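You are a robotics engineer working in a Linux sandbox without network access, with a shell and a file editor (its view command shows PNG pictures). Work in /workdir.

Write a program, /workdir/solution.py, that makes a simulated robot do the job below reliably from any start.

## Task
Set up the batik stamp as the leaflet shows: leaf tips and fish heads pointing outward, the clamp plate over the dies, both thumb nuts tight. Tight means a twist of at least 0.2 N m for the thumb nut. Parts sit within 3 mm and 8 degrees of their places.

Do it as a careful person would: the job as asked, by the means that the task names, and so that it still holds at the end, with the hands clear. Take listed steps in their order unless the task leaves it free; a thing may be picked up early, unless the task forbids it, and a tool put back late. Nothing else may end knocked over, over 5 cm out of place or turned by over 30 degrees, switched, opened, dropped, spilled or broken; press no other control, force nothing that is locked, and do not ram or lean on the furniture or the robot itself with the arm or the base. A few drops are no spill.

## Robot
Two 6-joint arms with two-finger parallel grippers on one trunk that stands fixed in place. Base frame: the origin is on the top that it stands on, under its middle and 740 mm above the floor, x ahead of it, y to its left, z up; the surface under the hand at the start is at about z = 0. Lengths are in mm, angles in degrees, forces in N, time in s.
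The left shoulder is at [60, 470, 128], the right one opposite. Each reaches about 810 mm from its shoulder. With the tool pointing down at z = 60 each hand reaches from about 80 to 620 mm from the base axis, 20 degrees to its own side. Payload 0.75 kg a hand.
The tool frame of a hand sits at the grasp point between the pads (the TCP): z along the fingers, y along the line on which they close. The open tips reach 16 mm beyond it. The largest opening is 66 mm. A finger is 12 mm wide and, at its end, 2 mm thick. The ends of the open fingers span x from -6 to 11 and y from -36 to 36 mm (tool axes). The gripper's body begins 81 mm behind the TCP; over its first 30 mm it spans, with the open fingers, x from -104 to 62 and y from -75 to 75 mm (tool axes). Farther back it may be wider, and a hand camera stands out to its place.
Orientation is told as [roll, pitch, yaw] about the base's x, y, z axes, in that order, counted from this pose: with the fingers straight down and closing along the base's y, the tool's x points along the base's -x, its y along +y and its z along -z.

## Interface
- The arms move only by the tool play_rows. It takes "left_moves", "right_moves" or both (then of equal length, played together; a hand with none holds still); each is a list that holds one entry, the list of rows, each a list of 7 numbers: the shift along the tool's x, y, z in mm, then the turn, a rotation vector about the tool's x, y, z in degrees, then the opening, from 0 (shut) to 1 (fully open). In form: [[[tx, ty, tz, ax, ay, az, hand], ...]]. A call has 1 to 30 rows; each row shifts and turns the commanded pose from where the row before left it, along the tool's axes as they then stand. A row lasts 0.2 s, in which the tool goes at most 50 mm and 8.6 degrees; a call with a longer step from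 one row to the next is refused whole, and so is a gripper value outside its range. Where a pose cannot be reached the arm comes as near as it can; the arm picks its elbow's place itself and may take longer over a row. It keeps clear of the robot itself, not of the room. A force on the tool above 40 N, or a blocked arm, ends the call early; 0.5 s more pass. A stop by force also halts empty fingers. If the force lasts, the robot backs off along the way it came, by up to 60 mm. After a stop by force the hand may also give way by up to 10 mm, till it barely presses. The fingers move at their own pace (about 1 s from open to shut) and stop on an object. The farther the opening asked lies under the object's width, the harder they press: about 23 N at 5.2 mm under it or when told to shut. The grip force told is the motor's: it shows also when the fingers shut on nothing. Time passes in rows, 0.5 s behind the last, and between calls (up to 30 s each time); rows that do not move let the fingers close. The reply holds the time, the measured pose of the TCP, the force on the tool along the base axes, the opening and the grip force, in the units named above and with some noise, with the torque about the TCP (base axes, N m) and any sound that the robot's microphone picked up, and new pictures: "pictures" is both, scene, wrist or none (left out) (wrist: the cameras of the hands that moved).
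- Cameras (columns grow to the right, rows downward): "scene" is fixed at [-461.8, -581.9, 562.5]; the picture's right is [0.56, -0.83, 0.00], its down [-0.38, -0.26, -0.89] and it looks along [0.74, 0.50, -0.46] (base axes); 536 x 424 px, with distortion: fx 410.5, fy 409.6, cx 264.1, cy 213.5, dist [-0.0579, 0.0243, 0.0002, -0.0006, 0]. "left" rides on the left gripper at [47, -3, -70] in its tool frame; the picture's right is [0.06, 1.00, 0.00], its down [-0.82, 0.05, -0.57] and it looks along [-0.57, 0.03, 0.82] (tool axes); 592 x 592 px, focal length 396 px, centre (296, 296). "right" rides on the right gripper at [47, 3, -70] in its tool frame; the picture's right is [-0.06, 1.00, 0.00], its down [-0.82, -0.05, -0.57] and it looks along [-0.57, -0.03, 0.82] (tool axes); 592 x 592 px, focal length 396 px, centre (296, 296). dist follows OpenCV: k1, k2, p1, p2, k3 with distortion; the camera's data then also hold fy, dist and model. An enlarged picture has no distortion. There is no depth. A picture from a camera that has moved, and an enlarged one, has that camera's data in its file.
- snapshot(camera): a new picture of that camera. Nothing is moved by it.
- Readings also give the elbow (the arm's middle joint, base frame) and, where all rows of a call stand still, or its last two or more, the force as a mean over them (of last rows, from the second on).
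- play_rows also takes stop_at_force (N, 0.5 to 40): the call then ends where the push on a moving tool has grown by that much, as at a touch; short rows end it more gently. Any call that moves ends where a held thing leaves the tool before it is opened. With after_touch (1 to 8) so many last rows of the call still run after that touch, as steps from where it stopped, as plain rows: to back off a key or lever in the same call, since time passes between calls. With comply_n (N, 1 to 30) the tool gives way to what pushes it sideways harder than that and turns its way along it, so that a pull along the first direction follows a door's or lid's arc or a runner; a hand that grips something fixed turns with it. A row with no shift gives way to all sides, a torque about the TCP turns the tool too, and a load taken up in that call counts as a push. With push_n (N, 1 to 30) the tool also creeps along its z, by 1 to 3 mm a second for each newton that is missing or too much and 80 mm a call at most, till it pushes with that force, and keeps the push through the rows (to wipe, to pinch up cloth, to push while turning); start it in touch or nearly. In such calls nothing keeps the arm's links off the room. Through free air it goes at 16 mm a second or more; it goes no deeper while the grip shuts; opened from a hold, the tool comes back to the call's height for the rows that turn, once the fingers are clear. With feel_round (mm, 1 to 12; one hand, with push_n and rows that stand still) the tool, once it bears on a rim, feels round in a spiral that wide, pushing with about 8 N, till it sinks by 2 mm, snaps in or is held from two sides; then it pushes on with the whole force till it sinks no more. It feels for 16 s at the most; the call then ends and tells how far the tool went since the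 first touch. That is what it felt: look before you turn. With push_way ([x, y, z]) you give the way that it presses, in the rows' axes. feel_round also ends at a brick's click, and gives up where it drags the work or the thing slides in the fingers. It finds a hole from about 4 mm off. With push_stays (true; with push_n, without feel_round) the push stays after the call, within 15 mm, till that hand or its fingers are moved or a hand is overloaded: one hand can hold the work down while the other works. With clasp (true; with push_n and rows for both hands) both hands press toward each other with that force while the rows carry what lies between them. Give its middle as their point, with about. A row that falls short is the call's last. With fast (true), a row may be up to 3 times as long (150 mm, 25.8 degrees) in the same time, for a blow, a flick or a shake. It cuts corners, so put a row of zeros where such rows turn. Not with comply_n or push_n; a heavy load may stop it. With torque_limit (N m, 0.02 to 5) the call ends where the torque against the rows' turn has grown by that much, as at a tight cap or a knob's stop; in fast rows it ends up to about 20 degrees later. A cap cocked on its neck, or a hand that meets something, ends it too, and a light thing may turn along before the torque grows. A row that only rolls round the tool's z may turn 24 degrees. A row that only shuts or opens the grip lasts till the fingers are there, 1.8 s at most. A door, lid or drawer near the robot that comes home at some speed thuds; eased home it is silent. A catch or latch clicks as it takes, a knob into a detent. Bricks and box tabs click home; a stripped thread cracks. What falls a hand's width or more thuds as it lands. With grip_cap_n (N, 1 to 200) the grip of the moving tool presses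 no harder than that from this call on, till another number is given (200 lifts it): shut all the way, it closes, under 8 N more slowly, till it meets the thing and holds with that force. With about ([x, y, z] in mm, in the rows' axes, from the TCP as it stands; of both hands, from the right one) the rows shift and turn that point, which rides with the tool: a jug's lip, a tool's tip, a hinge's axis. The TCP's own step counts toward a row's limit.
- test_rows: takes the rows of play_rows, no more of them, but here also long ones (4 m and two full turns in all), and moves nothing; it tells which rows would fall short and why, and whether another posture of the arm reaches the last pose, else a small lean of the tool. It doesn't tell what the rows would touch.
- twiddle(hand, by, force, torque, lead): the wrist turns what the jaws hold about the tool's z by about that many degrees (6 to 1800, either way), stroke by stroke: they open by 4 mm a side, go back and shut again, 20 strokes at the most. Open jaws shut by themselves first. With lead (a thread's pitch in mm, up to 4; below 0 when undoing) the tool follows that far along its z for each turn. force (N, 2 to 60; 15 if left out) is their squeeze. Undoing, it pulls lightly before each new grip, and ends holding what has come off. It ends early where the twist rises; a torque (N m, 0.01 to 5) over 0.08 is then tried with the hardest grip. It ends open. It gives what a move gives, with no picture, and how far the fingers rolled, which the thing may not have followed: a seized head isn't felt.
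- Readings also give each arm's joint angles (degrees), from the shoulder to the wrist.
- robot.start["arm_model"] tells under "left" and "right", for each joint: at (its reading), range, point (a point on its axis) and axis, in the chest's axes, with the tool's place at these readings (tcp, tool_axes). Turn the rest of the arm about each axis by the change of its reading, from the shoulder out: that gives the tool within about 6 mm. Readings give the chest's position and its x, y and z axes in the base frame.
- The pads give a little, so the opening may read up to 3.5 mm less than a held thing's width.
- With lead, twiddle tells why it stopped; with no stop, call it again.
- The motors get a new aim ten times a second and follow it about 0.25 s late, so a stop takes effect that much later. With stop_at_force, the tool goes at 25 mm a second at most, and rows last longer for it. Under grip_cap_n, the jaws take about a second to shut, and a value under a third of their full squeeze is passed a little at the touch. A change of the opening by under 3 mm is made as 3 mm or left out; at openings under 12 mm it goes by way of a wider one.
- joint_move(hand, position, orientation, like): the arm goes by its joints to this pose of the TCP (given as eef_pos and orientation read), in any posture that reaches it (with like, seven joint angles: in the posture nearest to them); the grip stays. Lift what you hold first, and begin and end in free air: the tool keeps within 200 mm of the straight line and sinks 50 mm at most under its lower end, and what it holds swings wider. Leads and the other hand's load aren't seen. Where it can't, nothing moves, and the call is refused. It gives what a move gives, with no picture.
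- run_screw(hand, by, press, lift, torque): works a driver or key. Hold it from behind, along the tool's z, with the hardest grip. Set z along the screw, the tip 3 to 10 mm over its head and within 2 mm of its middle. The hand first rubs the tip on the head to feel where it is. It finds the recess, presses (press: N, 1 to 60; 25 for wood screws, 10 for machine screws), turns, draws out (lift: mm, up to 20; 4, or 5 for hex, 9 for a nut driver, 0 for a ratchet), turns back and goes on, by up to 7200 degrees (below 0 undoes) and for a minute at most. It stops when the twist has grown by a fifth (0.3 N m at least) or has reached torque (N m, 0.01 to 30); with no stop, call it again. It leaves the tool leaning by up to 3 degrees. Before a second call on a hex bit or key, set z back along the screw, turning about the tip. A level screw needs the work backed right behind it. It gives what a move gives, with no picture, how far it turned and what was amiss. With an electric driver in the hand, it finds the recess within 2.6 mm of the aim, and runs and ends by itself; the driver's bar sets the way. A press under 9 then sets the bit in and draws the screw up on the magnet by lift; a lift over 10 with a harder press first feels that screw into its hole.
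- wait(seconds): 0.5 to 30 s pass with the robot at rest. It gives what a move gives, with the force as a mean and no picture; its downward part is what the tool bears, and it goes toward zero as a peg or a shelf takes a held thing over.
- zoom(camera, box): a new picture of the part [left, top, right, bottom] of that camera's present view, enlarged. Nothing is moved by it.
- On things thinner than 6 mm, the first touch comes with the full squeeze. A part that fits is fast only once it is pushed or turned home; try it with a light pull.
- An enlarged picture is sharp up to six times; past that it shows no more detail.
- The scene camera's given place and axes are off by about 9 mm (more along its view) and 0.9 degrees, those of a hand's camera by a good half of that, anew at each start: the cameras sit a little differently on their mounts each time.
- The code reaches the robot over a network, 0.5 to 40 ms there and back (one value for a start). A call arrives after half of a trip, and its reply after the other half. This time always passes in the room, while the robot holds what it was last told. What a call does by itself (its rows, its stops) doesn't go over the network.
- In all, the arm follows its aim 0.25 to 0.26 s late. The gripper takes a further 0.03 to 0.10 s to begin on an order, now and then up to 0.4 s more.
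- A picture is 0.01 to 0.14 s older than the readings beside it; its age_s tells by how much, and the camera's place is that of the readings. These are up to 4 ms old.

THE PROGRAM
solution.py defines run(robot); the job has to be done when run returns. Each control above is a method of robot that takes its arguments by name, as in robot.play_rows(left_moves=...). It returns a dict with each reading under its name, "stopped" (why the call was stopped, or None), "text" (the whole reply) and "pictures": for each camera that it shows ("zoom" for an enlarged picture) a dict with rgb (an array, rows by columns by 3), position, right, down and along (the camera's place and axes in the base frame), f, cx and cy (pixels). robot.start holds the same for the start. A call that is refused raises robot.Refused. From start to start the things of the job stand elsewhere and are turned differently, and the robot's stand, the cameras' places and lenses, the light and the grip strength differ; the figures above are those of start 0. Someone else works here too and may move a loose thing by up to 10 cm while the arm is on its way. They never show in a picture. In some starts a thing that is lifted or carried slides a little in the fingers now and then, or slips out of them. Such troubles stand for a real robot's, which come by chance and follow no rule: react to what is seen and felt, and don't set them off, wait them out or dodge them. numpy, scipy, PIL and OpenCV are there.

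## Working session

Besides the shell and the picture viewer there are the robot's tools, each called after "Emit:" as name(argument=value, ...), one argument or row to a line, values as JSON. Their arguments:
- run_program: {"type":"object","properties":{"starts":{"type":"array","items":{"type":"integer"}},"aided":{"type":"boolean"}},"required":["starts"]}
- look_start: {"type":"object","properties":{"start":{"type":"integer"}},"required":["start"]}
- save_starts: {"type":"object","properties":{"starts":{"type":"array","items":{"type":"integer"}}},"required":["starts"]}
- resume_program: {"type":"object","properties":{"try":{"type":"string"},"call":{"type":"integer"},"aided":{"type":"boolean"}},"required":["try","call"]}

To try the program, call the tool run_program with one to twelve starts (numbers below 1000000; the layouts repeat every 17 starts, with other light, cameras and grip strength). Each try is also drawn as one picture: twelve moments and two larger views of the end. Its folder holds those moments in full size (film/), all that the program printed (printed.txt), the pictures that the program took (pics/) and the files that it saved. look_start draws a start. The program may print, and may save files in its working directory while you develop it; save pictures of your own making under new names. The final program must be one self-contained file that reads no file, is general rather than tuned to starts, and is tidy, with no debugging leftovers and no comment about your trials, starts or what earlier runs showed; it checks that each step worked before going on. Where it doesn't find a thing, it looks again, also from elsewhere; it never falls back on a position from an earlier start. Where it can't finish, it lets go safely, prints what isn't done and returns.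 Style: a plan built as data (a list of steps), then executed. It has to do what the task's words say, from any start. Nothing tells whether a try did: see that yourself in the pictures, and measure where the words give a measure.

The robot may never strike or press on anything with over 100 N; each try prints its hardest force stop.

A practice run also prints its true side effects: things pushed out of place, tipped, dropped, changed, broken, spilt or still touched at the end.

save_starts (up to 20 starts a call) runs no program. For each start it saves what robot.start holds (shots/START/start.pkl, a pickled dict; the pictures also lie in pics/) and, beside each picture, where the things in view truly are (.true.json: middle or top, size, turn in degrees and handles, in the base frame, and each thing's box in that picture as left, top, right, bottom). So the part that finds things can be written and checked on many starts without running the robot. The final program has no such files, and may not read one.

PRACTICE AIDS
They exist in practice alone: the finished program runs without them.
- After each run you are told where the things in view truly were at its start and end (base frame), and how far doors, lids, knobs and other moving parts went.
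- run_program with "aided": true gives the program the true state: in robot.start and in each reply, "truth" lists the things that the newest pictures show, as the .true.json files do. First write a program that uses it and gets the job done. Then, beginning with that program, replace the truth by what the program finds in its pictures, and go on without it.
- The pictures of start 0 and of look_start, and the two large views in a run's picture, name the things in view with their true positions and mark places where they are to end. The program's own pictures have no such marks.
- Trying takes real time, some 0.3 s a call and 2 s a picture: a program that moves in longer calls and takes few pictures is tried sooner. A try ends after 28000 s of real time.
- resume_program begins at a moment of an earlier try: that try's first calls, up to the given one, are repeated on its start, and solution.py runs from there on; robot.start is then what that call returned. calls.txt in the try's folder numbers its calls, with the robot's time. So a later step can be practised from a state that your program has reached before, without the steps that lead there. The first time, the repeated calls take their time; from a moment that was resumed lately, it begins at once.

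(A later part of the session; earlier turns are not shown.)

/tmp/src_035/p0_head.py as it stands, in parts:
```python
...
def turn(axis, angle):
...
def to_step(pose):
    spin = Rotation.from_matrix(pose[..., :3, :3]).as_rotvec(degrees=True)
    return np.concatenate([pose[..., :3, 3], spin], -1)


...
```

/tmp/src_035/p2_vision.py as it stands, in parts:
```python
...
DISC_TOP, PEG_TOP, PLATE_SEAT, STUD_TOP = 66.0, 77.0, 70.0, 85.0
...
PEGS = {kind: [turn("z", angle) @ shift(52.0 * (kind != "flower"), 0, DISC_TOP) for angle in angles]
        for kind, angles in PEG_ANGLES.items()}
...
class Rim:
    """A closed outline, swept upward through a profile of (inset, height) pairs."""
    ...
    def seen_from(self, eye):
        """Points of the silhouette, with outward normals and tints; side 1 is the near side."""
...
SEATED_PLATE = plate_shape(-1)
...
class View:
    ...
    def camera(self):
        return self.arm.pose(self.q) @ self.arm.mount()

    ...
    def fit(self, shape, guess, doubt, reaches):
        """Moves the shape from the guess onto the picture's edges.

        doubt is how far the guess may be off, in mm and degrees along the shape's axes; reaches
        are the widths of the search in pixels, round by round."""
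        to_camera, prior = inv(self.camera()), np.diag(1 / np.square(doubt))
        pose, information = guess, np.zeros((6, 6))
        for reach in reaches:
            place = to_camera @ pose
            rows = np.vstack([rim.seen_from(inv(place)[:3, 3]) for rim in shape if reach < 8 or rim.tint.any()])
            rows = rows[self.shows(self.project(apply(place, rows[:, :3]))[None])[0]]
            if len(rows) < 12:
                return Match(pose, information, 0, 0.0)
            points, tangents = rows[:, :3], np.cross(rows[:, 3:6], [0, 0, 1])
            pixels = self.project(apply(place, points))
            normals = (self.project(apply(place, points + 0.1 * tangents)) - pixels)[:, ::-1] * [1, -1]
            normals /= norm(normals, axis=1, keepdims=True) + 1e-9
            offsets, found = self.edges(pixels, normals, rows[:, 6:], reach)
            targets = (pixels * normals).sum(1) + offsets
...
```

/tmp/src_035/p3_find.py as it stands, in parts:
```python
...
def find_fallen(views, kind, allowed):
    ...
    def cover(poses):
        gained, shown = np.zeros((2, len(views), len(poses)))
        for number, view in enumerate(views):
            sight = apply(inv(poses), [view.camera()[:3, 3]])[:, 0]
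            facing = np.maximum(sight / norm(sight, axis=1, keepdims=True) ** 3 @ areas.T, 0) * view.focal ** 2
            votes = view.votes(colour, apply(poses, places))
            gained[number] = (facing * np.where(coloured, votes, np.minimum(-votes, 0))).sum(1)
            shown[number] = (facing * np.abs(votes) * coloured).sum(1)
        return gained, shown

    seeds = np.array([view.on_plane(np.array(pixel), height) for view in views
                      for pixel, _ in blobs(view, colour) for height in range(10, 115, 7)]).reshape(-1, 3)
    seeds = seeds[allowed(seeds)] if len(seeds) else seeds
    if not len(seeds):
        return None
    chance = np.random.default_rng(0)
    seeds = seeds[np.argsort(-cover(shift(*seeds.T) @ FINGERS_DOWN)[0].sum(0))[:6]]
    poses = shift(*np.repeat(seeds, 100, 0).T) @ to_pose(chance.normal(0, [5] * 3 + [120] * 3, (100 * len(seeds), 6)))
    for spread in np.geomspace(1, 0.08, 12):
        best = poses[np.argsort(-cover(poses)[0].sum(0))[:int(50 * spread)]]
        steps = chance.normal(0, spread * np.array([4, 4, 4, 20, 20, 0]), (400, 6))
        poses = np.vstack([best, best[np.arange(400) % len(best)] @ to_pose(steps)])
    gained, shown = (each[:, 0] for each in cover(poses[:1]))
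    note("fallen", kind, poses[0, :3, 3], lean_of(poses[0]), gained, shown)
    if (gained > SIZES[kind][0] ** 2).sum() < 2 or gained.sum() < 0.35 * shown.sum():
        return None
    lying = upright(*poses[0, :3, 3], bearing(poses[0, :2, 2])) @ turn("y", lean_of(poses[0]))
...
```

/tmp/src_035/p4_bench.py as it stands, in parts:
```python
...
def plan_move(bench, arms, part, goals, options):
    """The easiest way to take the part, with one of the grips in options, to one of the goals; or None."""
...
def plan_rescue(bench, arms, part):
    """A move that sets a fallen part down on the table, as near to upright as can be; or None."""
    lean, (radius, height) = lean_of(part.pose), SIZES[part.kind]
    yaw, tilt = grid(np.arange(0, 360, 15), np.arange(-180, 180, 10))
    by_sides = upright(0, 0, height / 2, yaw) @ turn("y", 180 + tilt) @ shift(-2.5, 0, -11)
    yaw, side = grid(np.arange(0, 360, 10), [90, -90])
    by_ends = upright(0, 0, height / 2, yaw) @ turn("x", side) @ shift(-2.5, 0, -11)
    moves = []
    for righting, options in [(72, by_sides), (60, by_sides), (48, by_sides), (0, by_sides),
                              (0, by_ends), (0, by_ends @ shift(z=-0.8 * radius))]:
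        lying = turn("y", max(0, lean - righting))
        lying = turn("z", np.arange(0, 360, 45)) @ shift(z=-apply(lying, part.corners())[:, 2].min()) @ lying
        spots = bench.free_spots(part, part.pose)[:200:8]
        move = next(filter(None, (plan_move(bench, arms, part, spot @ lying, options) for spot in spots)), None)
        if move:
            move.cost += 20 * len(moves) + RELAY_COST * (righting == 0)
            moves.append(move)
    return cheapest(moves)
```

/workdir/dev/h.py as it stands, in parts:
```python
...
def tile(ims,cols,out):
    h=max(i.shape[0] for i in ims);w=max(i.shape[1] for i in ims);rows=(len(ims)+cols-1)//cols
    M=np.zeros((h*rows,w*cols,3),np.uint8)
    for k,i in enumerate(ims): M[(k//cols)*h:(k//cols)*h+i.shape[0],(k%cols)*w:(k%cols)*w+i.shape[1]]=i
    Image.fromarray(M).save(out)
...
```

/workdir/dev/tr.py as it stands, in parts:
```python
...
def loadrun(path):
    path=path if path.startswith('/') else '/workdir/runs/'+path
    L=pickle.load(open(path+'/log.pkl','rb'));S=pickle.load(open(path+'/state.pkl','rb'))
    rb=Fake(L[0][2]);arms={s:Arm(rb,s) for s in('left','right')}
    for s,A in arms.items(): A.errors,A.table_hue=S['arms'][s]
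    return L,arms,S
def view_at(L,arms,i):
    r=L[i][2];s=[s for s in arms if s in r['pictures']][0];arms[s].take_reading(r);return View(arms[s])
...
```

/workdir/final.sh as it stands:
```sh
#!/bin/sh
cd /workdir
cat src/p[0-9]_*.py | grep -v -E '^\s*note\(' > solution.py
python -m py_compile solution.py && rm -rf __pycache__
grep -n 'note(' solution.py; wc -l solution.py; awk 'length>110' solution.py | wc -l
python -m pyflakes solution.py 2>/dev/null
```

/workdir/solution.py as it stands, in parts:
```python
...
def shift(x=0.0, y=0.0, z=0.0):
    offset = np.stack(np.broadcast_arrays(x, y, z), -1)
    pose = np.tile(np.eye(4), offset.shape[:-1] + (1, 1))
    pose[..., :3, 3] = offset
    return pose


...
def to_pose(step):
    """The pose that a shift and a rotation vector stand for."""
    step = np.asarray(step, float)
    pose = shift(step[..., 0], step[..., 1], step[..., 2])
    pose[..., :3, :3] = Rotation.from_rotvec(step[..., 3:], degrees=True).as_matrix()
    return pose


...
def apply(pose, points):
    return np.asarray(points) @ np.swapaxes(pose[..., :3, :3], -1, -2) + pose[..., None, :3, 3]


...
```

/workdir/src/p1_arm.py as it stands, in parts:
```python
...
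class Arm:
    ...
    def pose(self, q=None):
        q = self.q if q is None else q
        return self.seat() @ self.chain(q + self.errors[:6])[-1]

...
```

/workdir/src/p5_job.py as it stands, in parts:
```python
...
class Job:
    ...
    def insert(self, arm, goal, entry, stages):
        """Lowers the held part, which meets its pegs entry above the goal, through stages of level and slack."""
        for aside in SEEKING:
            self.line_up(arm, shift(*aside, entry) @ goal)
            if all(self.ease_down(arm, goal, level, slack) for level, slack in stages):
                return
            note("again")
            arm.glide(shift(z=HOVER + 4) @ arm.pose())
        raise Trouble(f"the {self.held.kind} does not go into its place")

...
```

```bash
cd /workdir && python - <<'E'
def sub(p,a,b):
    s=open(p).read();assert s.count(a)==1,(p,a,s.count(a));open(p,'w').write(s.replace(a,b))
sub('src/p2_vision.py','''            rows = np.vstack([rim.seen_from(inv(place)[:3, 3]) for rim in shape if reach < 8 or rim.tint.any()])
''','''            rims = [rim for rim in shape if reach < 8 or rim.tint.any()]
            rows = np.vstack([rim.seen_from(inv(place)[:3, 3]) for rim in rims])
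''')
sub('src/p3_find.py','''            sight = apply(inv(poses), [view.camera()[:3, 3]])[:, 0]
            facing = np.maximum(sight / norm(sight, axis=1, keepdims=True) ** 3 @ areas.T, 0) * view.focal ** 2
''','''            sight = apply(inv(poses), [view.camera()[:3, 3]])[:, 0]
            sight *= view.focal ** 2 / norm(sight, axis=1, keepdims=True) ** 3
            facing = np.maximum(sight @ areas.T, 0)
''')
sub('src/p3_find.py','''    poses = shift(*np.repeat(seeds, 100, 0).T) @ to_pose(chance.normal(0, [5] * 3 + [120] * 3, (100 * len(seeds), 6)))
''','''    steps = chance.normal(0, [5] * 3 + [120] * 3, (100 * len(seeds), 6))
    poses = shift(*np.repeat(seeds, 100, 0).T) @ to_pose(steps)
''')
sub('src/p4_bench.py','''        move = next(filter(None, (plan_move(bench, arms, part, spot @ lying, options) for spot in spots)), None)
''','''        tries = (plan_move(bench, arms, part, spot @ lying, options) for spot in spots)
        move = next(filter(None, tries), None)
''')
sub('src/p5_job.py','''        """Lowers the held part, which meets its pegs entry above the goal, through stages of level and slack."""
''','''        """Lowers the held part to its goal through stages, each a level and a slack.

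        entry is the level at which the part meets its pegs."""
''')
E
./final.sh; cp solution.py /tmp/final_v1.py
```

```text
1553 solution.py
0
```

Emit:
run_program(
  starts=[55,56,57,58,59,60],
)

```text
start 55: the program ran to its end; ended at 772 s after 390 calls; force stops 0; side effects: none; picture: runs/038_start55/film.png
truly, at the start (base frame, mm): flower die middle [399.0, 55.0, 14.0], turned -43.0 degrees; leaf die middle [364.0, 170.0, 14.0], turned 39.0 degrees; fish die middle [452.0, -42.0, 14.0], turned -37.0 degrees; leaf die middle [114.0, -185.0, 14.0], turned 141.0 degrees; fish die middle [531.0, 237.0, 14.0], turned 149.0 degrees; leaf die middle [203.0, 353.0, 14.0], turned -35.0 degrees; fish die middle [96.0, 240.0, 14.0], turned -179.0 degrees; clamp plate middle [377.0, -396.0, 15.0], turned -80.0 degrees; thumb nut middle [50.0, -220.0, 7.0], turned -6.0 degrees; thumb nut middle [228.0, -278.0, 7.0], turned -55.0 degrees; stamp block middle [275.0, -100.0, 45.0], turned -90.0 degrees; star die middle [302.0, 94.0, 14.0], turned -50.0 degrees; star die middle [300.0, 236.0, 14.0], turned -80.0 degrees; leaflet middle [625.0, -115.0, 133.0], turned -95.0 degrees; plate rest middle [377.0, -396.0, 6.0], turned -80.0 degrees
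truly, at the end (base frame, mm): flower die middle [275.0, -100.0, 79.0], turned 0.0 degrees; leaf die middle [327.0, -101.0, 79.0], turned -90.0 degrees; fish die middle [300.0, -146.0, 79.0], turned -150.0 degrees; leaf die middle [248.0, -145.0, 79.0], turned 150.0 degrees; fish die middle [223.0, -100.0, 79.0], turned 90.0 degrees; leaf die middle [249.0, -55.0, 79.0], turned 30.0 degrees; fish die middle [301.0, -55.0, 79.0], turned -30.0 degrees; clamp plate middle [275.0, -101.0, 72.0], turned -91.0 degrees; thumb nut middle [276.0, 0.0, 82.0], turned -26.0 degrees; thumb nut middle [274.0, -200.0, 82.0], turned -90.0 degrees; plate rest middle [377.0, -396.0, 6.0], turned -80.0 degrees; star die middle [300.0, 236.0, 14.0], turned -80.0 degrees; stamp block middle [275.0, -100.0, 45.0], turned -90.0 degrees
The stamp is set up.

start 56: the program ran to its end; ended at 863 s after 430 calls; force stops 0; side effects: none; picture: runs/038_start56/film.png
truly, at the start (base frame, mm): flower die middle [344.0, 89.0, 14.0], turned -100.0 degrees; leaf die middle [206.0, 399.0, 14.0], turned -86.0 degrees; fish die middle [328.0, 313.0, 14.0], turned 83.0 degrees; leaf die middle [55.0, 158.0, 14.0], turned -98.0 degrees; fish die middle [104.0, 240.0, 14.0], turned -79.0 degrees; leaf die middle [440.0, 335.0, 14.0], turned -99.0 degrees; fish die middle [346.0, 168.0, 14.0], turned 103.0 degrees; clamp plate middle [284.0, -276.0, 15.0], turned -89.0 degrees; thumb nut middle [36.0, -92.0, 7.0], turned 93.0 degrees; thumb nut middle [320.0, -22.0, 7.0], turned 89.0 degrees; star die middle [200.0, 336.0, 14.0], turned -80.0 degrees; star die middle [202.0, 194.0, 14.0], turned -50.0 degrees; plate rest middle [284.0, -276.0, 6.0], turned -89.0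 degrees
truly, at the end (base frame, mm): flower die middle [175.0, 0.0, 79.0], turned -91.0 degrees; leaf die middle [227.0, 0.0, 79.0], turned -91.0 degrees; fish die middle [201.0, 45.0, 79.0], turned -31.0 degrees; leaf die middle [150.0, 45.0, 79.0], turned 29.0 degrees; fish die middle [123.0, 1.0, 79.0], turned 90.0 degrees; leaf die middle [149.0, -45.0, 79.0], turned 149.0 degrees; fish die middle [201.0, -45.0, 79.0], turned -150.0 degrees; clamp plate middle [175.0, 0.0, 72.0], turned -90.0 degrees; thumb nut middle [174.0, -100.0, 82.0], turned 90.0 degrees; thumb nut middle [176.0, 100.0, 82.0], turned 64.0 degrees; star die middle [200.0, 336.0, 14.0], turned -80.0 degrees; plate rest middle [284.0, -276.0, 6.0], turned -90.0 degrees; star die middle [202.0, 194.0, 14.0], turned -50.0 degrees
The stamp is set up.

start 57: the program ran to its end; ended at 978 s after 484 calls; force stops 0; side effects: none; picture: runs/038_start57/film.png
truly, at the start (base frame, mm): fish die middle [430.0, 60.0, 14.0], turned 6.0 degrees; leaf die middle [218.0, 200.0, 14.0], turned -87.0 degrees; fish die middle [413.0, 390.0, 14.0], turned 6.0 degrees; leaf die middle [443.0, 249.0, 14.0], turned 53.0 degrees; fish die middle [40.0, 194.0, 14.0], turned 37.0 degrees; clamp plate middle [321.0, -324.0, 15.0], turned -93.0 degrees; thumb nut middle [184.0, -346.0, 7.0], turned 178.0 degrees; thumb nut middle [405.0, -113.0, 7.0], turned -59.0 degrees; stamp block middle [275.0, 0.0, 45.0], turned -90.0 degrees; star die middle [300.0, 336.0, 14.0], turned -80.0 degrees; star die middle [302.0, 194.0, 14.0], turned -50.0 degrees; leaflet middle [635.0, -52.0, 133.0], turned -85.0 degrees; plate rest middle [321.0, -324.0, 6.0], turned -93.0 degrees
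truly, at the end (base frame, mm): flower die middle [275.0, 0.0, 79.0], turned 89.0 degrees; leaf die middle [250.0, 45.0, 79.0], turned 29.0 degrees; fish die middle [301.0, -46.0, 79.0], turned -151.0 degrees; leaf die middle [249.0, -45.0, 79.0], turned 149.0 degrees; fish die middle [302.0, 44.0, 79.0], turned -31.0 degrees; leaf die middle [327.0, -1.0, 79.0], turned -91.0 degrees; fish die middle [223.0, 0.0, 79.0], turned 89.0 degrees; clamp plate middle [275.0, 0.0, 72.0], turned -91.0 degrees; thumb nut middle [274.0, -100.0, 82.0], turned 156.0 degrees; thumb nut middle [276.0, 100.0, 82.0], turned 63.0 degrees; star die middle [300.0, 336.0, 14.0], turned -80.0 degrees; plate rest middle [320.0, -324.0, 6.0], turned -93.0 degrees
Trouble with the step 'fit the clamp plate': the plate is not seen in the fingers.
The stamp is set up.

start 58: the program ran to its end; ended at 784 s after 393 calls; force stops 0; side effects: none; picture: runs/038_start58/film.png
truly, at the start (base frame, mm): flower die middle [360.0, 105.0, 14.0], turned 109.0 degrees; leaf die middle [340.0, 255.0, 14.0], turned -31.0 degrees; fish die middle [59.0, -160.0, 14.0], turned -149.0 degrees; leaf die middle [55.0, 120.0, 14.0], turned -162.0 degrees; fish die middle [124.0, 290.0, 14.0], turned -62.0 degrees; leaf die middle [359.0, -5.0, 14.0], turned 45.0 degrees; fish die middle [135.0, 91.0, 14.0], turned -16.0 degrees; clamp plate middle [299.0, -427.0, 15.0], turned -108.0 degrees; thumb nut middle [374.0, -149.0, 7.0], turned 96.0 degrees; thumb nut middle [378.0, -258.0, 7.0], turned 26.0 degrees; stamp block middle [225.0, -100.0, 45.0], turned -90.0 degrees; star die middle [250.0, 236.0, 14.0], turned -80.0 degrees; star die middle [252.0, 94.0, 14.0],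 turned -50.0 degrees; leaflet middle [578.0, 28.0, 133.0], turned -79.0 degrees; plate rest middle [299.0, -427.0, 6.0], turned -108.0 degrees
truly, at the end (base frame, mm): flower die middle [225.0, -101.0, 79.0], turned 89.0 degrees; leaf die middle [199.0, -55.0, 79.0], turned 30.0 degrees; fish die middle [251.0, -146.0, 79.0], turned -150.0 degrees; leaf die middle [277.0, -101.0, 79.0], turned -91.0 degrees; fish die middle [251.0, -56.0, 79.0], turned -30.0 degrees; leaf die middle [199.0, -145.0, 79.0], turned 150.0 degrees; fish die middle [173.0, -100.0, 79.0], turned 90.0 degrees; clamp plate middle [225.0, -101.0, 72.0], turned -91.0 degrees; thumb nut middle [226.0, 0.0, 82.0], turned 65.0 degrees; thumb nut middle [224.0, -200.0, 82.0], turned 2.0 degrees; plate rest middle [299.0, -427.0, 6.0], turned -109.0 degrees; star die middle [250.0, 236.0, 14.0], turned -80.0 degrees; stamp block middle [225.0, -100.0, 45.0], turned -90.0 degrees; star die middle [252.0, 94.0, 14.0], turned -50.0 degrees
The stamp is set up.

start 59: the program ran to its end; ended at 824 s after 407 calls; force stops 0; side effects: none; picture: runs/038_start59/film.png
truly, at the start (base frame, mm): flower die middle [289.0, 173.0, 14.0], turned -71.0 degrees; leaf die middle [155.0, 172.0, 14.0], turned -71.0 degrees; fish die middle [322.0, -174.0, 14.0], turned -100.0 degrees; leaf die middle [306.0, 63.0, 14.0], turned -62.0 degrees; fish die middle [368.0, -69.0, 14.0], turned 95.0 degrees; leaf die middle [386.0, 307.0, 14.0], turned -110.0 degrees; fish die middle [32.0, 294.0, 14.0], turned -157.0 degrees; clamp plate middle [243.0, -399.0, 15.0], turned -93.0 degrees; thumb nut middle [91.0, -293.0, 7.0], turned 12.0 degrees; thumb nut middle [373.0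, -286.0, 7.0], turned -73.0 degrees; stamp block middle [175.0, -100.0, 45.0], turned -90.0 degrees; star die middle [202.0, 94.0, 14.0], turned -50.0 degrees; leaflet middle [528.0, -12.0, 133.0], turned -97.0 degrees; star die middle [200.0, 236.0, 14.0], turned -80.0 degrees; plate rest middle [243.0, -399.0, 6.0], turned -93.0 degrees
truly, at the end (base frame, mm): flower die middle [175.0, -101.0, 79.0], turned -91.0 degrees; leaf die middle [227.0, -101.0, 79.0], turned -91.0 degrees; fish die middle [200.0, -146.0, 79.0], turned -151.0 degrees; leaf die middle [148.0, -145.0, 79.0], turned 149.0 degrees; fish die middle [123.0, -100.0, 79.0], turned 89.0 degrees; leaf die middle [149.0, -55.0, 79.0], turned 29.0 degrees; fish die middle [201.0, -56.0, 79.0], turned -31.0 degrees; clamp plate middle [175.0, -101.0, 72.0], turned 89.0 degrees; thumb nut middle [174.0, -200.0, 82.0], turned 5.0 degrees; thumb nut middle [176.0, 0.0, 82.0], turned -87.0 degrees; plate rest middle [243.0, -399.0, 6.0], turned -93.0 degrees; star die middle [200.0, 236.0, 14.0], turned -80.0 degrees; stamp block middle [175.0, -100.0, 45.0], turned -91.0 degrees; star die middle [202.0, 94.0, 14.0], turned -50.0 degrees
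The stamp is set up.

start 60: the program ran to its end; ended at 829 s after 420 calls; force stops 0; side effects: none; picture: runs/038_start60/film.png
truly, at the start (base frame, mm): flower die middle [431.0, -58.0, 14.0], turned -118.0 degrees; leaf die middle [151.0, 156.0, 14.0], turned 128.0 degrees; fish die middle [372.0, 229.0, 14.0], turned 4.0 degrees; leaf die middle [113.0, 233.0, 14.0], turned -170.0 degrees; fish die middle [291.0, 336.0, 14.0], turned -167.0 degrees; leaf die middle [284.0, 162.0, 14.0], turned 93.0 degrees; fish die middle [450.0, 42.0, 14.0], turned 117.0 degrees; clamp plate middle [329.0, -403.0, 15.0], turned -89.0 degrees; thumb nut middle [120.0, -210.0, 7.0], turned 160.0 degrees; thumb nut middle [433.0, -225.0, 7.0], turned -105.0 degrees; stamp block middle [275.0, -100.0, 45.0], turned -90.0 degrees; star die middle [300.0, 236.0, 14.0], turned -80.0 degrees; star die middle [302.0, 94.0, 14.0], turned -50.0 degrees; leaflet middle [612.0, -154.0, 133.0], turned -96.0 degrees; plate rest middle [329.0, -403.0, 6.0], turned -89.0 degrees
truly, at the end (base frame, mm): flower die middle [275.0, -101.0, 79.0], turned 0.0 degrees; leaf die middle [327.0, -101.0, 79.0], turned -90.0 degrees; fish die middle [223.0, -100.0, 79.0], turned 89.0 degrees; leaf die middle [249.0, -55.0, 79.0], turned 29.0 degrees; fish die middle [301.0, -56.0, 79.0], turned -31.0 degrees; leaf die middle [249.0, -145.0, 79.0], turned 149.0 degrees; fish die middle [301.0, -146.0, 79.0], turned -150.0 degrees; clamp plate middle [275.0, -101.0, 72.0], turned -91.0 degrees; thumb nut middle [276.0, 0.0, 82.0], turned 124.0 degrees; thumb nut middle [274.0, -200.0, 82.0], turned -117.0 degrees; plate rest middle [329.0, -403.0, 6.0], turned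 -89.0 degrees; star die middle [300.0, 236.0, 14.0], turned -80.0 degrees; stamp block middle [275.0, -100.0, 45.0], turned -90.0 degrees; star die middle [302.0, 94.0, 14.0], turned -50.0 degrees
The stamp is set up.
```

```bash
cd /workdir/runs/038_start57 && ls; ls pics | grep png | tr '\n' ' ' | tail -c 1500; echo; head -3 calls.txt; cat pics/$(ls pics | grep json | tail -1); cat printed.txt
```

```text
calls.txt
film
film.png
pics
printed.txt
solution.py
 042_left.png 044_left.png 047_left.png 049_left.png 052_left.png 054_left.png 057_left.png 062_right.png 064_right.png 067_right.png 069_right.png 072_right.png 074_right.png 076_right.png 079_right.png 083_left.png 090_left.png 093_left.png 102_left.png 106_left.png 108_left.png 111_left.png 115_left.png 117_left.png 125_left.png 128_left.png 132_left.png 136_left.png 138_left.png 141_left.png 143_left.png 151_left.png 154_left.png 159_left.png 163_left.png 165_left.png 167_left.png 170_left.png 173_left.png 182_left.png 185_left.png 188_left.png 192_left.png 194_left.png 197_left.png 200_left.png 203_left.png 211_left.png 214_left.png 217_left.png 220_left.png 222_left.png 228_left.png 232_left.png 235_left.png 243_left.png 245_left.png 255_left.png 258_left.png 260_left.png 266_left.png 270_left.png 273_left.png 276_left.png 279_left.png 281_left.png 284_right.png 293_right.png 295_right.png 299_right.png 302_right.png 304_right.png 307_right.png 310_right.png 312_right.png 320_right.png 323_right.png 329_right.png 332_right.png 336_right.png 347_right.png 349_right.png 351_right.png 353_right.png 360_right.png 362_right.png 369_right.png 373_right.png 375_right.png 379_right.png 382_right.png 384_right.png 390_right.png 391_right.png 393_right.png 394_right.png 401_right.png 404_right.png 447_right.png 449_right.png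 456_right.png 469_left.png 471_left.png 473_left.png 475_left.png 484_left.png 485_left.png 487_left.png 488_left.png 492_left.png 494_left.png 537_left.png 
1 1.6 s play_rows
2 5.1 s play_rows
3 11.0 s play_rows
{"position": [258.0, 139.1, 209.0], "right": [0.9331, 0.3587, 0.0282], "down": [0.2818, -0.7771, 0.5628], "along": [0.2239, -0.5171, -0.8261], "f": 395.7, "cx": 296.0, "cy": 296.0, "age_s": 0.034}Trouble with the step 'fit the clamp plate': the plate is not seen in the fingers.
The stamp is set up.
```

```bash
cd /workdir/dev && python - <<'E'
from h import *
ims=[]
for n in (284,293,295,299,302,304,307,310,312,320,323,329):
    im=np.array(Image.open('/workdir/runs/038_start57/pics/%d_right.png'%n).convert('RGB').resize((400,400)));cv2.putText(im,str(n),(2,16),0,.6,(255,0,0),2);ims.append(im)
tile(ims,4,'/tmp/a.png')
E
```

```text
(no output)
```

View /tmp/a.png

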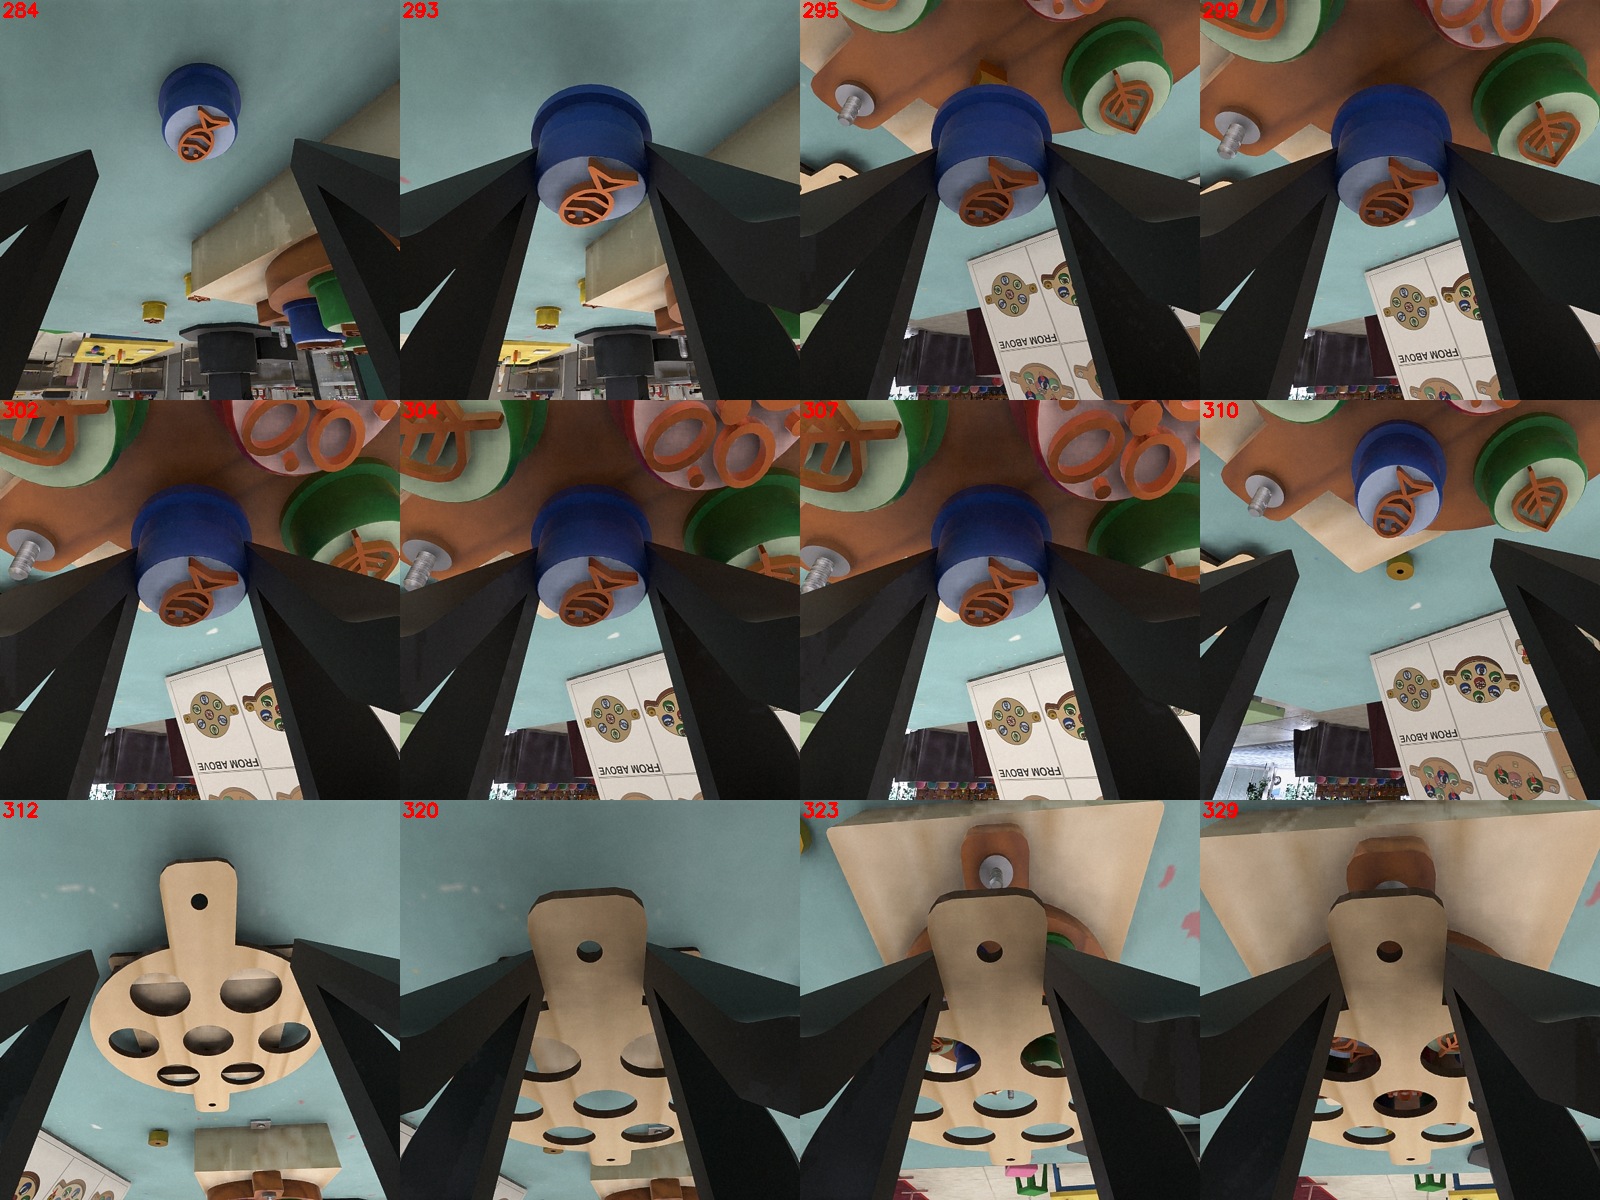

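```bash
cd /workdir/dev && python - <<'E'
from h import *
ims=[]
for n in (332,336,347,362,369,379):
    im=np.array(Image.open('/workdir/runs/038_start57/pics/%d_right.png'%n).convert('RGB').resize((400,400)));cv2.putText(im,str(n),(2,16),0,.6,(255,0,0),2);ims.append(im)
tile(ims,3,'/tmp/a.png')
E
grep -h "plate fit" ../runs/03[45]*/notes.txt | awk '{printf "%s/%s ", $4,$5}' | fold -w 200
```

```text
181/0.72 187/0.75 201/0.80 32/0.23 28/0.19 25/0.18 28/0.12 110/0.77 182/0.78 96/0.69 93/0.68 185/0.78 186/0.78 32/0.24 24/0.18 34/0.25 31/0.23 79/0.49 0/0.00 0/0.00 184/0.73 191/0.76 206/0.82 53/0.35 
44/0.31 95/0.62 201/0.80 199/0.79 82/0.55 193/0.69 207/0.80 183/0.70 196/0.75 78/0.50 188/0.66 136/0.51 148/0.56 173/0.66 69/0.44 184/0.63 182/0.66 178/0.65 199/0.73 35/0.21 37/0.23 80/0.48 208/0.70 1
83/0.71 174/0.67 195/0.75 77/0.50 194/0.67 116/0.47 158/0.64 156/0.63 65/0.44 175/0.63 189/0.72 175/0.67 184/0.71 81/0.52 186/0.65 173/0.64 185/0.68 199/0.73 39/0.24 39/0.24 84/0.52 200/0.66 160/0.64 
171/0.68 184/0.73 113/0.76 45/0.30 34/0.24 77/0.51 184/0.65 177/0.67 179/0.68 190/0.72 119/0.77 65/0.42 206/0.70 171/0.70 165/0.67 184/0.75 116/0.79 74/0.51 179/0.65 147/0.58 164/0.64 178/0.70 125/0.8
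2 76/0.50 185/0.65 
```

View /tmp/a.png

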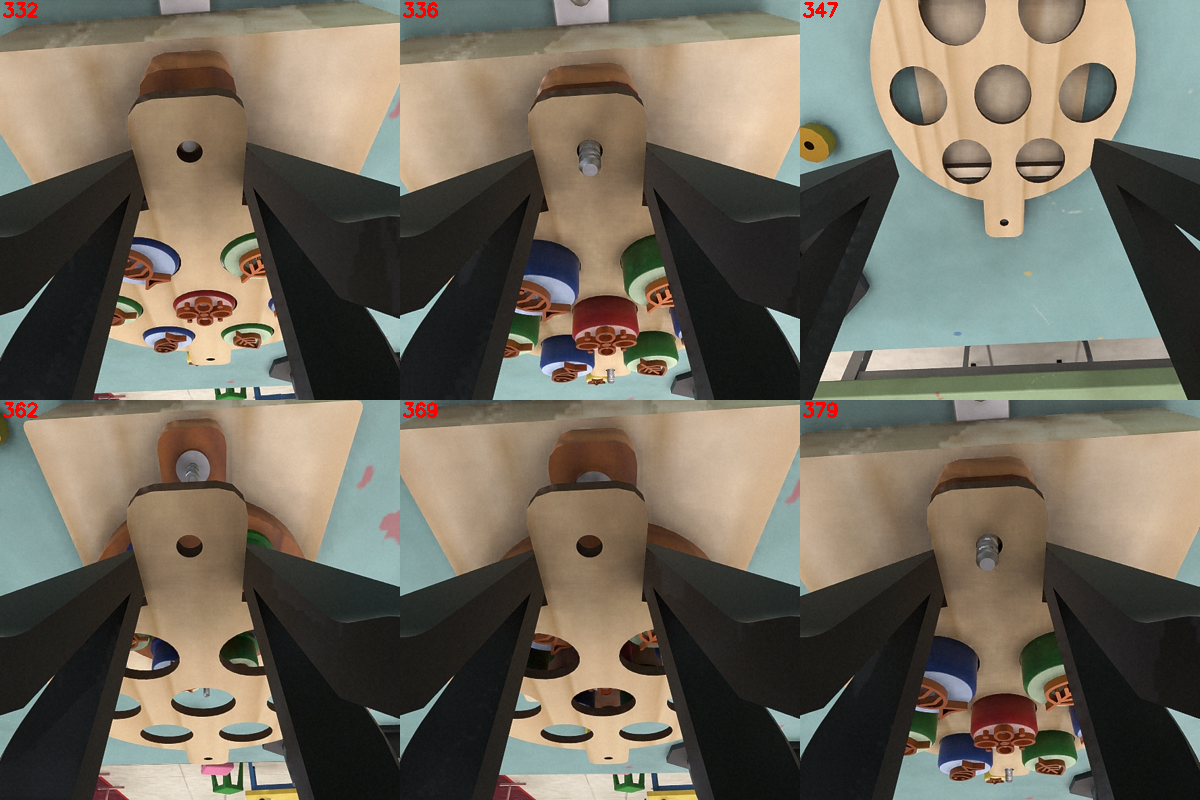

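```bash
cd /workdir && grep -h -E "plate fit|hold plate|sits plate" runs/035*/notes.txt runs/034_start4[45]/notes.txt | cut -c1-130
```

```text
270 plate fit 160 0.64
270 hold plate 30.90 [ 0.77  1.01  0.51  0.38 -0.05  0.3 ] [-88.18  -0.34  28.25]
272 plate fit 171 0.68
272 hold plate 30.90 [-0.01  0.15 -0.48 -0.11  0.02 -0.11] [-88.25  -0.33  28.74]
275 plate fit 184 0.73
275 hold plate 30.90 [-0.21 -0.62  0.64 -0.18  0.03  0.  ] [-87.75  -0.13  28.01]
277 plate fit 113 0.76
277 hold plate 30.90 [ 0.11 -0.72  0.88 -0.19  0.02 -0.04] [-87.19  -0.24  27.02]
281 plate fit 45 0.30
281 plate fit 34 0.24
281 plate fit 77 0.51
281 hold plate 30.90 [ 0.23  0.58  5.34  3.47 -0.72 -0.14] [-88.72  -0.48  21.87]
284 plate fit 184 0.65
284 sits plate [-0.89 -1.69  1.35 -0.41 -0.04 -0.4 ]
263 plate fit 177 0.67
263 hold plate 31.00 [-0.33  0.16 -0.25  0.11 -0.02  0.12] [-86.16   1.09  28.42]
265 plate fit 179 0.68
265 hold plate 31.00 [ 0.86  0.28  0.33 -0.09  0.01 -0.13] [-86.5    0.23  28.14]
274 plate fit 190 0.72
274 hold plate 31.00 [ 0.16 -0.63 -0.31 -0.3   0.08  0.07] [-85.83   0.07  28.33]
277 plate fit 119 0.77
277 hold plate 31.00 [-0.07 -0.58  1.39  0.32 -0.19 -0.13] [-85.51   0.14  26.86]
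281 plate fit 65 0.42
281 hold plate 30.80 [-0.11  0.03  3.66  2.32 -0.26  0.17] [-86.18   0.26  23.26]
284 plate fit 206 0.70
284 sits plate [-0.48 -1.32  1.09 -0.37 -0.04 -0.03]
284 plate fit 171 0.70
284 hold plate 30.90 [ 0.49  0.06 -0.06  0.13 -0.08  0.27] [-87.78  -0.6   27.9 ]
286 plate fit 165 0.67
286 hold plate 30.90 [-0.59 -0.49  0.04 -0.2  -0.01  0.09] [-87.3   -0.01  27.77]
289 plate fit 184 0.75
289 hold plate 30.90 [ 0.47 -0.6   0.83 -0.22  0.08 -0.12] [-86.86  -0.48  26.85]
291 plate fit 116 0.79
291 hold plate 30.90 [-0.05 -0.59  1.02  0.14 -0.08 -0.04] [-86.46  -0.43  25.74]
294 plate fit 74 0.51
294 hold plate 30.70 [ 0.14  0.06  2.39  1.67 -0.39  0.12] [-86.94  -0.56  23.4 ]
297 plate fit 179 0.65
297 sits plate [-0.24 -1.42  1.18 -0.44 -0.11 -0.3 ]
290 plate fit 147 0.58
290 hold plate 31.00 [ 0.82  0.53  0.11  0.3  -0.04 -0.16] [-87.74  -1.52  26.31]
292 plate fit 164 0.64
292 hold plate 31.00 [-0.98 -0.26  0.53 -0.2   0.22  0.08] [-87.58  -0.54  25.75]
295 plate fit 178 0.70
295 hold plate 31.00 [ 0.21 -0.86  0.02 -0.25 -0.   -0.01] [-86.73  -0.75  25.58]
297 plate fit 125 0.82
297 hold plate 31.00 [-0.22 -0.13  0.77 -0.03 -0.14 -0.07] [-86.74  -0.53  24.8 ]
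300 plate fit 76 0.50
300 hold plate 31.00 [0.19 0.09 2.22 1.61 0.11 0.26] [-87.22  -0.72  22.63]
303 plate fit 185 0.65
303 sits plate [-0.73 -0.51  0.84 -0.25  0.03 -0.16]
254 plate fit 181 0.72
254 hold plate 30.80 [ 0.41  0.02  0.06 -0.03  0.14  0.04] [-87.2   -0.21  27.21]
256 plate fit 187 0.75
256 hold plate 30.80 [ 0.28 -0.48 -0.22 -0.17 -0.08 -0.1 ] [-86.69  -0.5   27.35]
259 plate fit 201 0.80
259 hold plate 30.80 [-0.09  0.05  0.48 -0.07  0.13 -0.03] [-86.82  -0.41  26.89]
263 plate fit 32 0.23
263 plate fit 28 0.19
263 plate fit 25 0.18
263 plate fit 28 0.12
263 plate fit 110 0.77
263 hold plate 28.50 [ 0.08 -2.43 19.79  5.58 -1.54 -0.15] [-87.96  -0.41   6.99]
266 plate fit 182 0.78
266 hold plate 28.10 [ 0.41  0.52 -0.1   0.18 -0.    0.04] [-88.47  -0.82   7.11]
273 plate fit 96 0.69
273 hold plate 28.50 [ 0.67 -0.43 -0.84 -0.89 -0.33 -0.6 ] [-87.98  -1.52   7.89]
276 plate fit 93 0.68
276 hold plate 28.50 [ 0.26 -0.15 -0.08 -0.03  0.21  0.09] [-87.82  -1.78   7.95]
285 plate fit 185 0.78
285 hold plate 28.50 [-0.28  0.35 -3.2  -1.74 -0.16 -0.06] [-87.87  -1.61  11.17]
287 plate fit 186 0.78
287 hold plate 28.50 [-0.04 -0.21  0.02 -0.14 -0.1  -0.  ] [-87.66  -1.57  11.13]
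294 plate fit 32 0.24
294 plate fit 24 0.18
294 plate fit 34 0.25
294 plate fit 31 0.23
294 plate fit 79 0.49
294 hold plate 27.70 [ 0.45 -1.72 17.75  8.44  0.16 -0.28] [-88.21  -1.34  -6.7 ]
310 plate fit 0 0.00
310 plate fit 0 0.00
319 plate fit 184 0.73
319 hold plate 30.80 [ 0.72 -0.12  0.36  0.03  0.13  0.53] [-87.14   0.21  28.03]
321 plate fit 191 0.76
321 hold plate 30.80 [-0.03 -0.1   0.23 -0.17 -0.09 -0.13] [-87.08   0.24  27.78]
326 plate fit 206 0.82
326 hold plate 30.80 [ 0.05 -0.35 -0.   -0.11  0.13 -0.03] [-86.74   0.18  27.72]
332 plate fit 53 0.35
332 plate fit 44 0.31
332 plate fit 95 0.62
332 hold plate 30.80 [ 0.51 -0.66  5.72  2.93 -0.15 -0.22] [-87.1   -0.37  21.98]
339 plate fit 201 0.80
339 hold plate 30.80 [-0.01  0.74 -1.25 -0.26  0.26 -0.1 ] [-87.67  -0.35  23.31]
344 plate fit 199 0.79
344 hold plate 30.80 [-0.1  -0.22 -0.53 -0.14 -0.05 -0.08] [-87.39  -0.24  23.81]
350 plate fit 82 0.55
350 hold plate 30.80 [ 0.17 -0.35  4.    1.92 -0.7  -0.23] [-87.57  -0.44  19.79]
353 plate fit 193 0.69
353 sits plate [-0.42 -1.22  0.81 -0.38 -0.07 -0.32]
260 plate fit 207 0.80
260 hold plate 30.90 [-0.18 -0.06  0.27 -0.09  0.15 -0.4 ] [-87.56   0.98  27.47]
262 plate fit 183 0.70
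262 hold plate 30.90 [ 0.1   0.53 -0.13 -0.03 -0.12  0.01] [-88.05   0.88  27.69]
265 plate fit 196 0.75
265 hold plate 30.90 [-0.1  -0.46  0.03 -0.21  0.21 -0.01] [-87.61   0.98  27.58]
269 plate fit 78 0.50
269 hold plate 30.90 [-0.13 -0.33  2.69  1.15 -0.39 -0.  ] [-87.77   1.1   24.87]
272 plate fit 188 0.66
272 sits plate [-1.13 -0.96  1.01 -0.34 -0.01 -0.31]
```

```bash
cd /workdir && cat > /tmp/s8.py <<'E'
import sys,glob,re; sys.path.insert(0,'/workdir/dev')
from tr import *
import copy
CEN=np.array([p[:2,3] for p in sum(PEGS.values(),[])])
class R2(Rim):
    def seen_from(s,eye):
        rows=Rim.seen_from(s,eye)
        sh=np.array([6,11,16])[:,None,None]/(eye[2]-5)
        sight=rows[:,:2]+sh*(eye[:2]-rows[:,:2])
        return rows[norm(sight[:,:,None]-CEN,axis=-1).min((0,2))>16.5]
NEW=[]
for r in SEATED_PLATE:
    r=copy.copy(r);r.__class__=R2;NEW.append(r)
V=[]
for p in sorted(glob.glob('/workdir/runs/03[45]*/log.pkl')):
    L,arms,S=loadrun(p[:-8]);N=open(p[:-8]+'/notes.txt').read().split('\n');B=S['block']
    idx=[int(l.split()[0]) for l in N if ' hold plate' in l][-1]
    v=view_at(L,arms,idx);v.arm=copy.copy(v.arm);v.arm.reply=None;v.arm.robot=None
    g=B@shift(z=PLATE_SEAT+1)
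    V.append((p[22:29],v,g));del L
v=copy.copy(V[-1][1]);v.rgb=np.array(Image.open('/workdir/runs/038_start57/pics/336_right.png').convert('RGB'));V.append(('57',v,V[-1][2]))
pickle.dump(V,open('/tmp/V.pkl','wb'))
for n,v,g in V:
    pad=v.arm.pose(v.q)@shift(2.5,0,10)
    for nm,sh in (('old',SEATED_PLATE),('new',NEW)):
        out=[]
        for sw in (-8,-6,-4,-3,-2,-1,0,1,2,3,4,6,8):
            m=v.fit(sh,pad@turn('y',sw)@inv(pad)@g,[4]*6,[25,12,6,3,2]);o=to_step(inv(g)@m.pose)
            out.append('%3d/%.2f%s'%(m.found,m.share,'*' if abs(o[2])<2.5 and abs(o[3])<1.2 else ' '))
        print(n[-2:],nm,*out)
E
python /tmp/s8.py
```

```text
og old  27/0.23   51/0.34   47/0.31   50/0.33   50/0.33   81/0.54*  81/0.54*  81/0.54*  81/0.54*  42/0.27   45/0.30   40/0.27   35/0.23 
og new  31/0.38   38/0.37   64/0.66*  68/0.72*  68/0.72*  67/0.72*  66/0.71*  67/0.71*  67/0.72*  67/0.71*  67/0.71*  18/0.23   30/0.34 
og old  34/0.23   44/0.28   44/0.28   45/0.28   42/0.27   83/0.53*  82/0.52*  82/0.53*  80/0.51*  46/0.30   36/0.23   40/0.27   33/0.22 
og new  32/0.39   35/0.33   64/0.75*  64/0.75*  65/0.76*  64/0.75*  63/0.74*  64/0.75*  64/0.75*  28/0.32   28/0.33   25/0.30   29/0.35 
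og old  33/0.27   48/0.30   47/0.30   54/0.34   54/0.34   78/0.50*  75/0.48*  76/0.48*  69/0.44*  53/0.35   52/0.35   39/0.25   44/0.29 
og new  32/0.40   27/0.34   62/0.73*  62/0.73*  62/0.73*  62/0.73*  62/0.73*  62/0.73*  62/0.73*  30/0.33   38/0.43   28/0.32   25/0.30 
og old  31/0.26   35/0.21   51/0.31   44/0.27   80/0.48*  78/0.47*  79/0.48*  78/0.47*  77/0.47*  48/0.29   36/0.22   33/0.21   32/0.20 
og new  24/0.30   26/0.33   62/0.70*  62/0.70*  63/0.72*  61/0.69*  62/0.70*  62/0.70*  62/0.70*  28/0.30   23/0.26   18/0.20   28/0.30 
og old  35/0.28   47/0.30   51/0.33   54/0.34   53/0.34   80/0.52*  78/0.50*  79/0.51*  78/0.51*  31/0.20   43/0.28   35/0.23   36/0.24 
og new  28/0.34   33/0.40   63/0.73*  63/0.73*  63/0.73*  63/0.73*  63/0.73*  63/0.73*  63/0.73*  22/0.26   32/0.36   24/0.28   32/0.37 
og old  28/0.24   49/0.33   40/0.27   39/0.26   38/0.26*  62/0.42*  68/0.46*  61/0.41*  30/0.21   50/0.34   43/0.30   42/0.29   43/0.29 
og new  31/0.44   31/0.44   61/0.75*  60/0.75*  60/0.75*  60/0.74*  60/0.75*  60/0.75*  60/0.74*  33/0.40   33/0.40   26/0.32   30/0.36 
og old  28/0.20   43/0.27   48/0.30   47/0.30   47/0.30   66/0.42*  78/0.50*  77/0.49*  75/0.48*  39/0.25   46/0.30   35/0.23   41/0.27 
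og new  26/0.33   31/0.31   59/0.69*  61/0.71*  58/0.67*  60/0.69*  60/0.69*  60/0.69*  60/0.69*  21/0.24   35/0.41   24/0.29   30/0.37 
og old  35/0.34   40/0.28   46/0.28   79/0.48*  80/0.49*  80/0.49*  80/0.49*  80/0.49*  45/0.28   41/0.26   42/0.26   30/0.19   41/0.26 
og new  24/0.31   30/0.37   63/0.72*  64/0.73*  64/0.73*  63/0.72*  63/0.72*  64/0.73*  24/0.28   25/0.29   27/0.29   25/0.34   18/0.29 
og old  39/0.29   43/0.28   75/0.50   73/0.48   68/0.45   82/0.54*  83/0.55*  83/0.55*  86/0.58*  43/0.30   38/0.27   38/0.27   35/0.24 
og new  32/0.36   41/0.44   64/0.74*  64/0.73*  64/0.73*  64/0.74*  64/0.73*  64/0.74*  64/0.74*  64/0.74*  33/0.42   32/0.41   27/0.33 
og old  32/0.30   40/0.26   42/0.27   46/0.29   58/0.37*  81/0.53*  83/0.54*  85/0.55*  84/0.55*  42/0.28   46/0.30   42/0.27   31/0.19 
og new  30/0.39   29/0.39   68/0.78*  68/0.78*  68/0.78*  67/0.77*  67/0.77*  67/0.77*  67/0.77*  68/0.78*  35/0.42   28/0.31   31/0.37 
og old  41/0.27   41/0.28   38/0.26   39/0.27   57/0.40*  75/0.52*  77/0.53*  73/0.50*  59/0.40*  37/0.26   42/0.30   36/0.25   28/0.20 
og new  32/0.43   34/0.34   59/0.74*  59/0.74*  58/0.72*  60/0.75*  59/0.73*  59/0.73*  59/0.73*  32/0.40   36/0.44   33/0.41   26/0.33 
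og old  30/0.26   43/0.28   45/0.29   47/0.31   50/0.32*  75/0.50*  78/0.51*  80/0.52*  78/0.51*  33/0.22   48/0.32   35/0.24   34/0.22 
og new  29/0.37   25/0.32   59/0.71*  60/0.72*  60/0.72*  60/0.72*  60/0.72*  60/0.72*  60/0.72*  59/0.71*  23/0.26   23/0.29   31/0.38 
57 old  42/0.29   43/0.30   52/0.34   54/0.35   80/0.52   78/0.51   67/0.44   33/0.22   46/0.30   38/0.25   42/0.28   34/0.23   29/0.19 
57 new  28/0.35   61/0.70   61/0.70   64/0.74   61/0.70   58/0.67   56/0.65   30/0.37   22/0.27   26/0.31   25/0.30   25/0.28   23/0.28 
```

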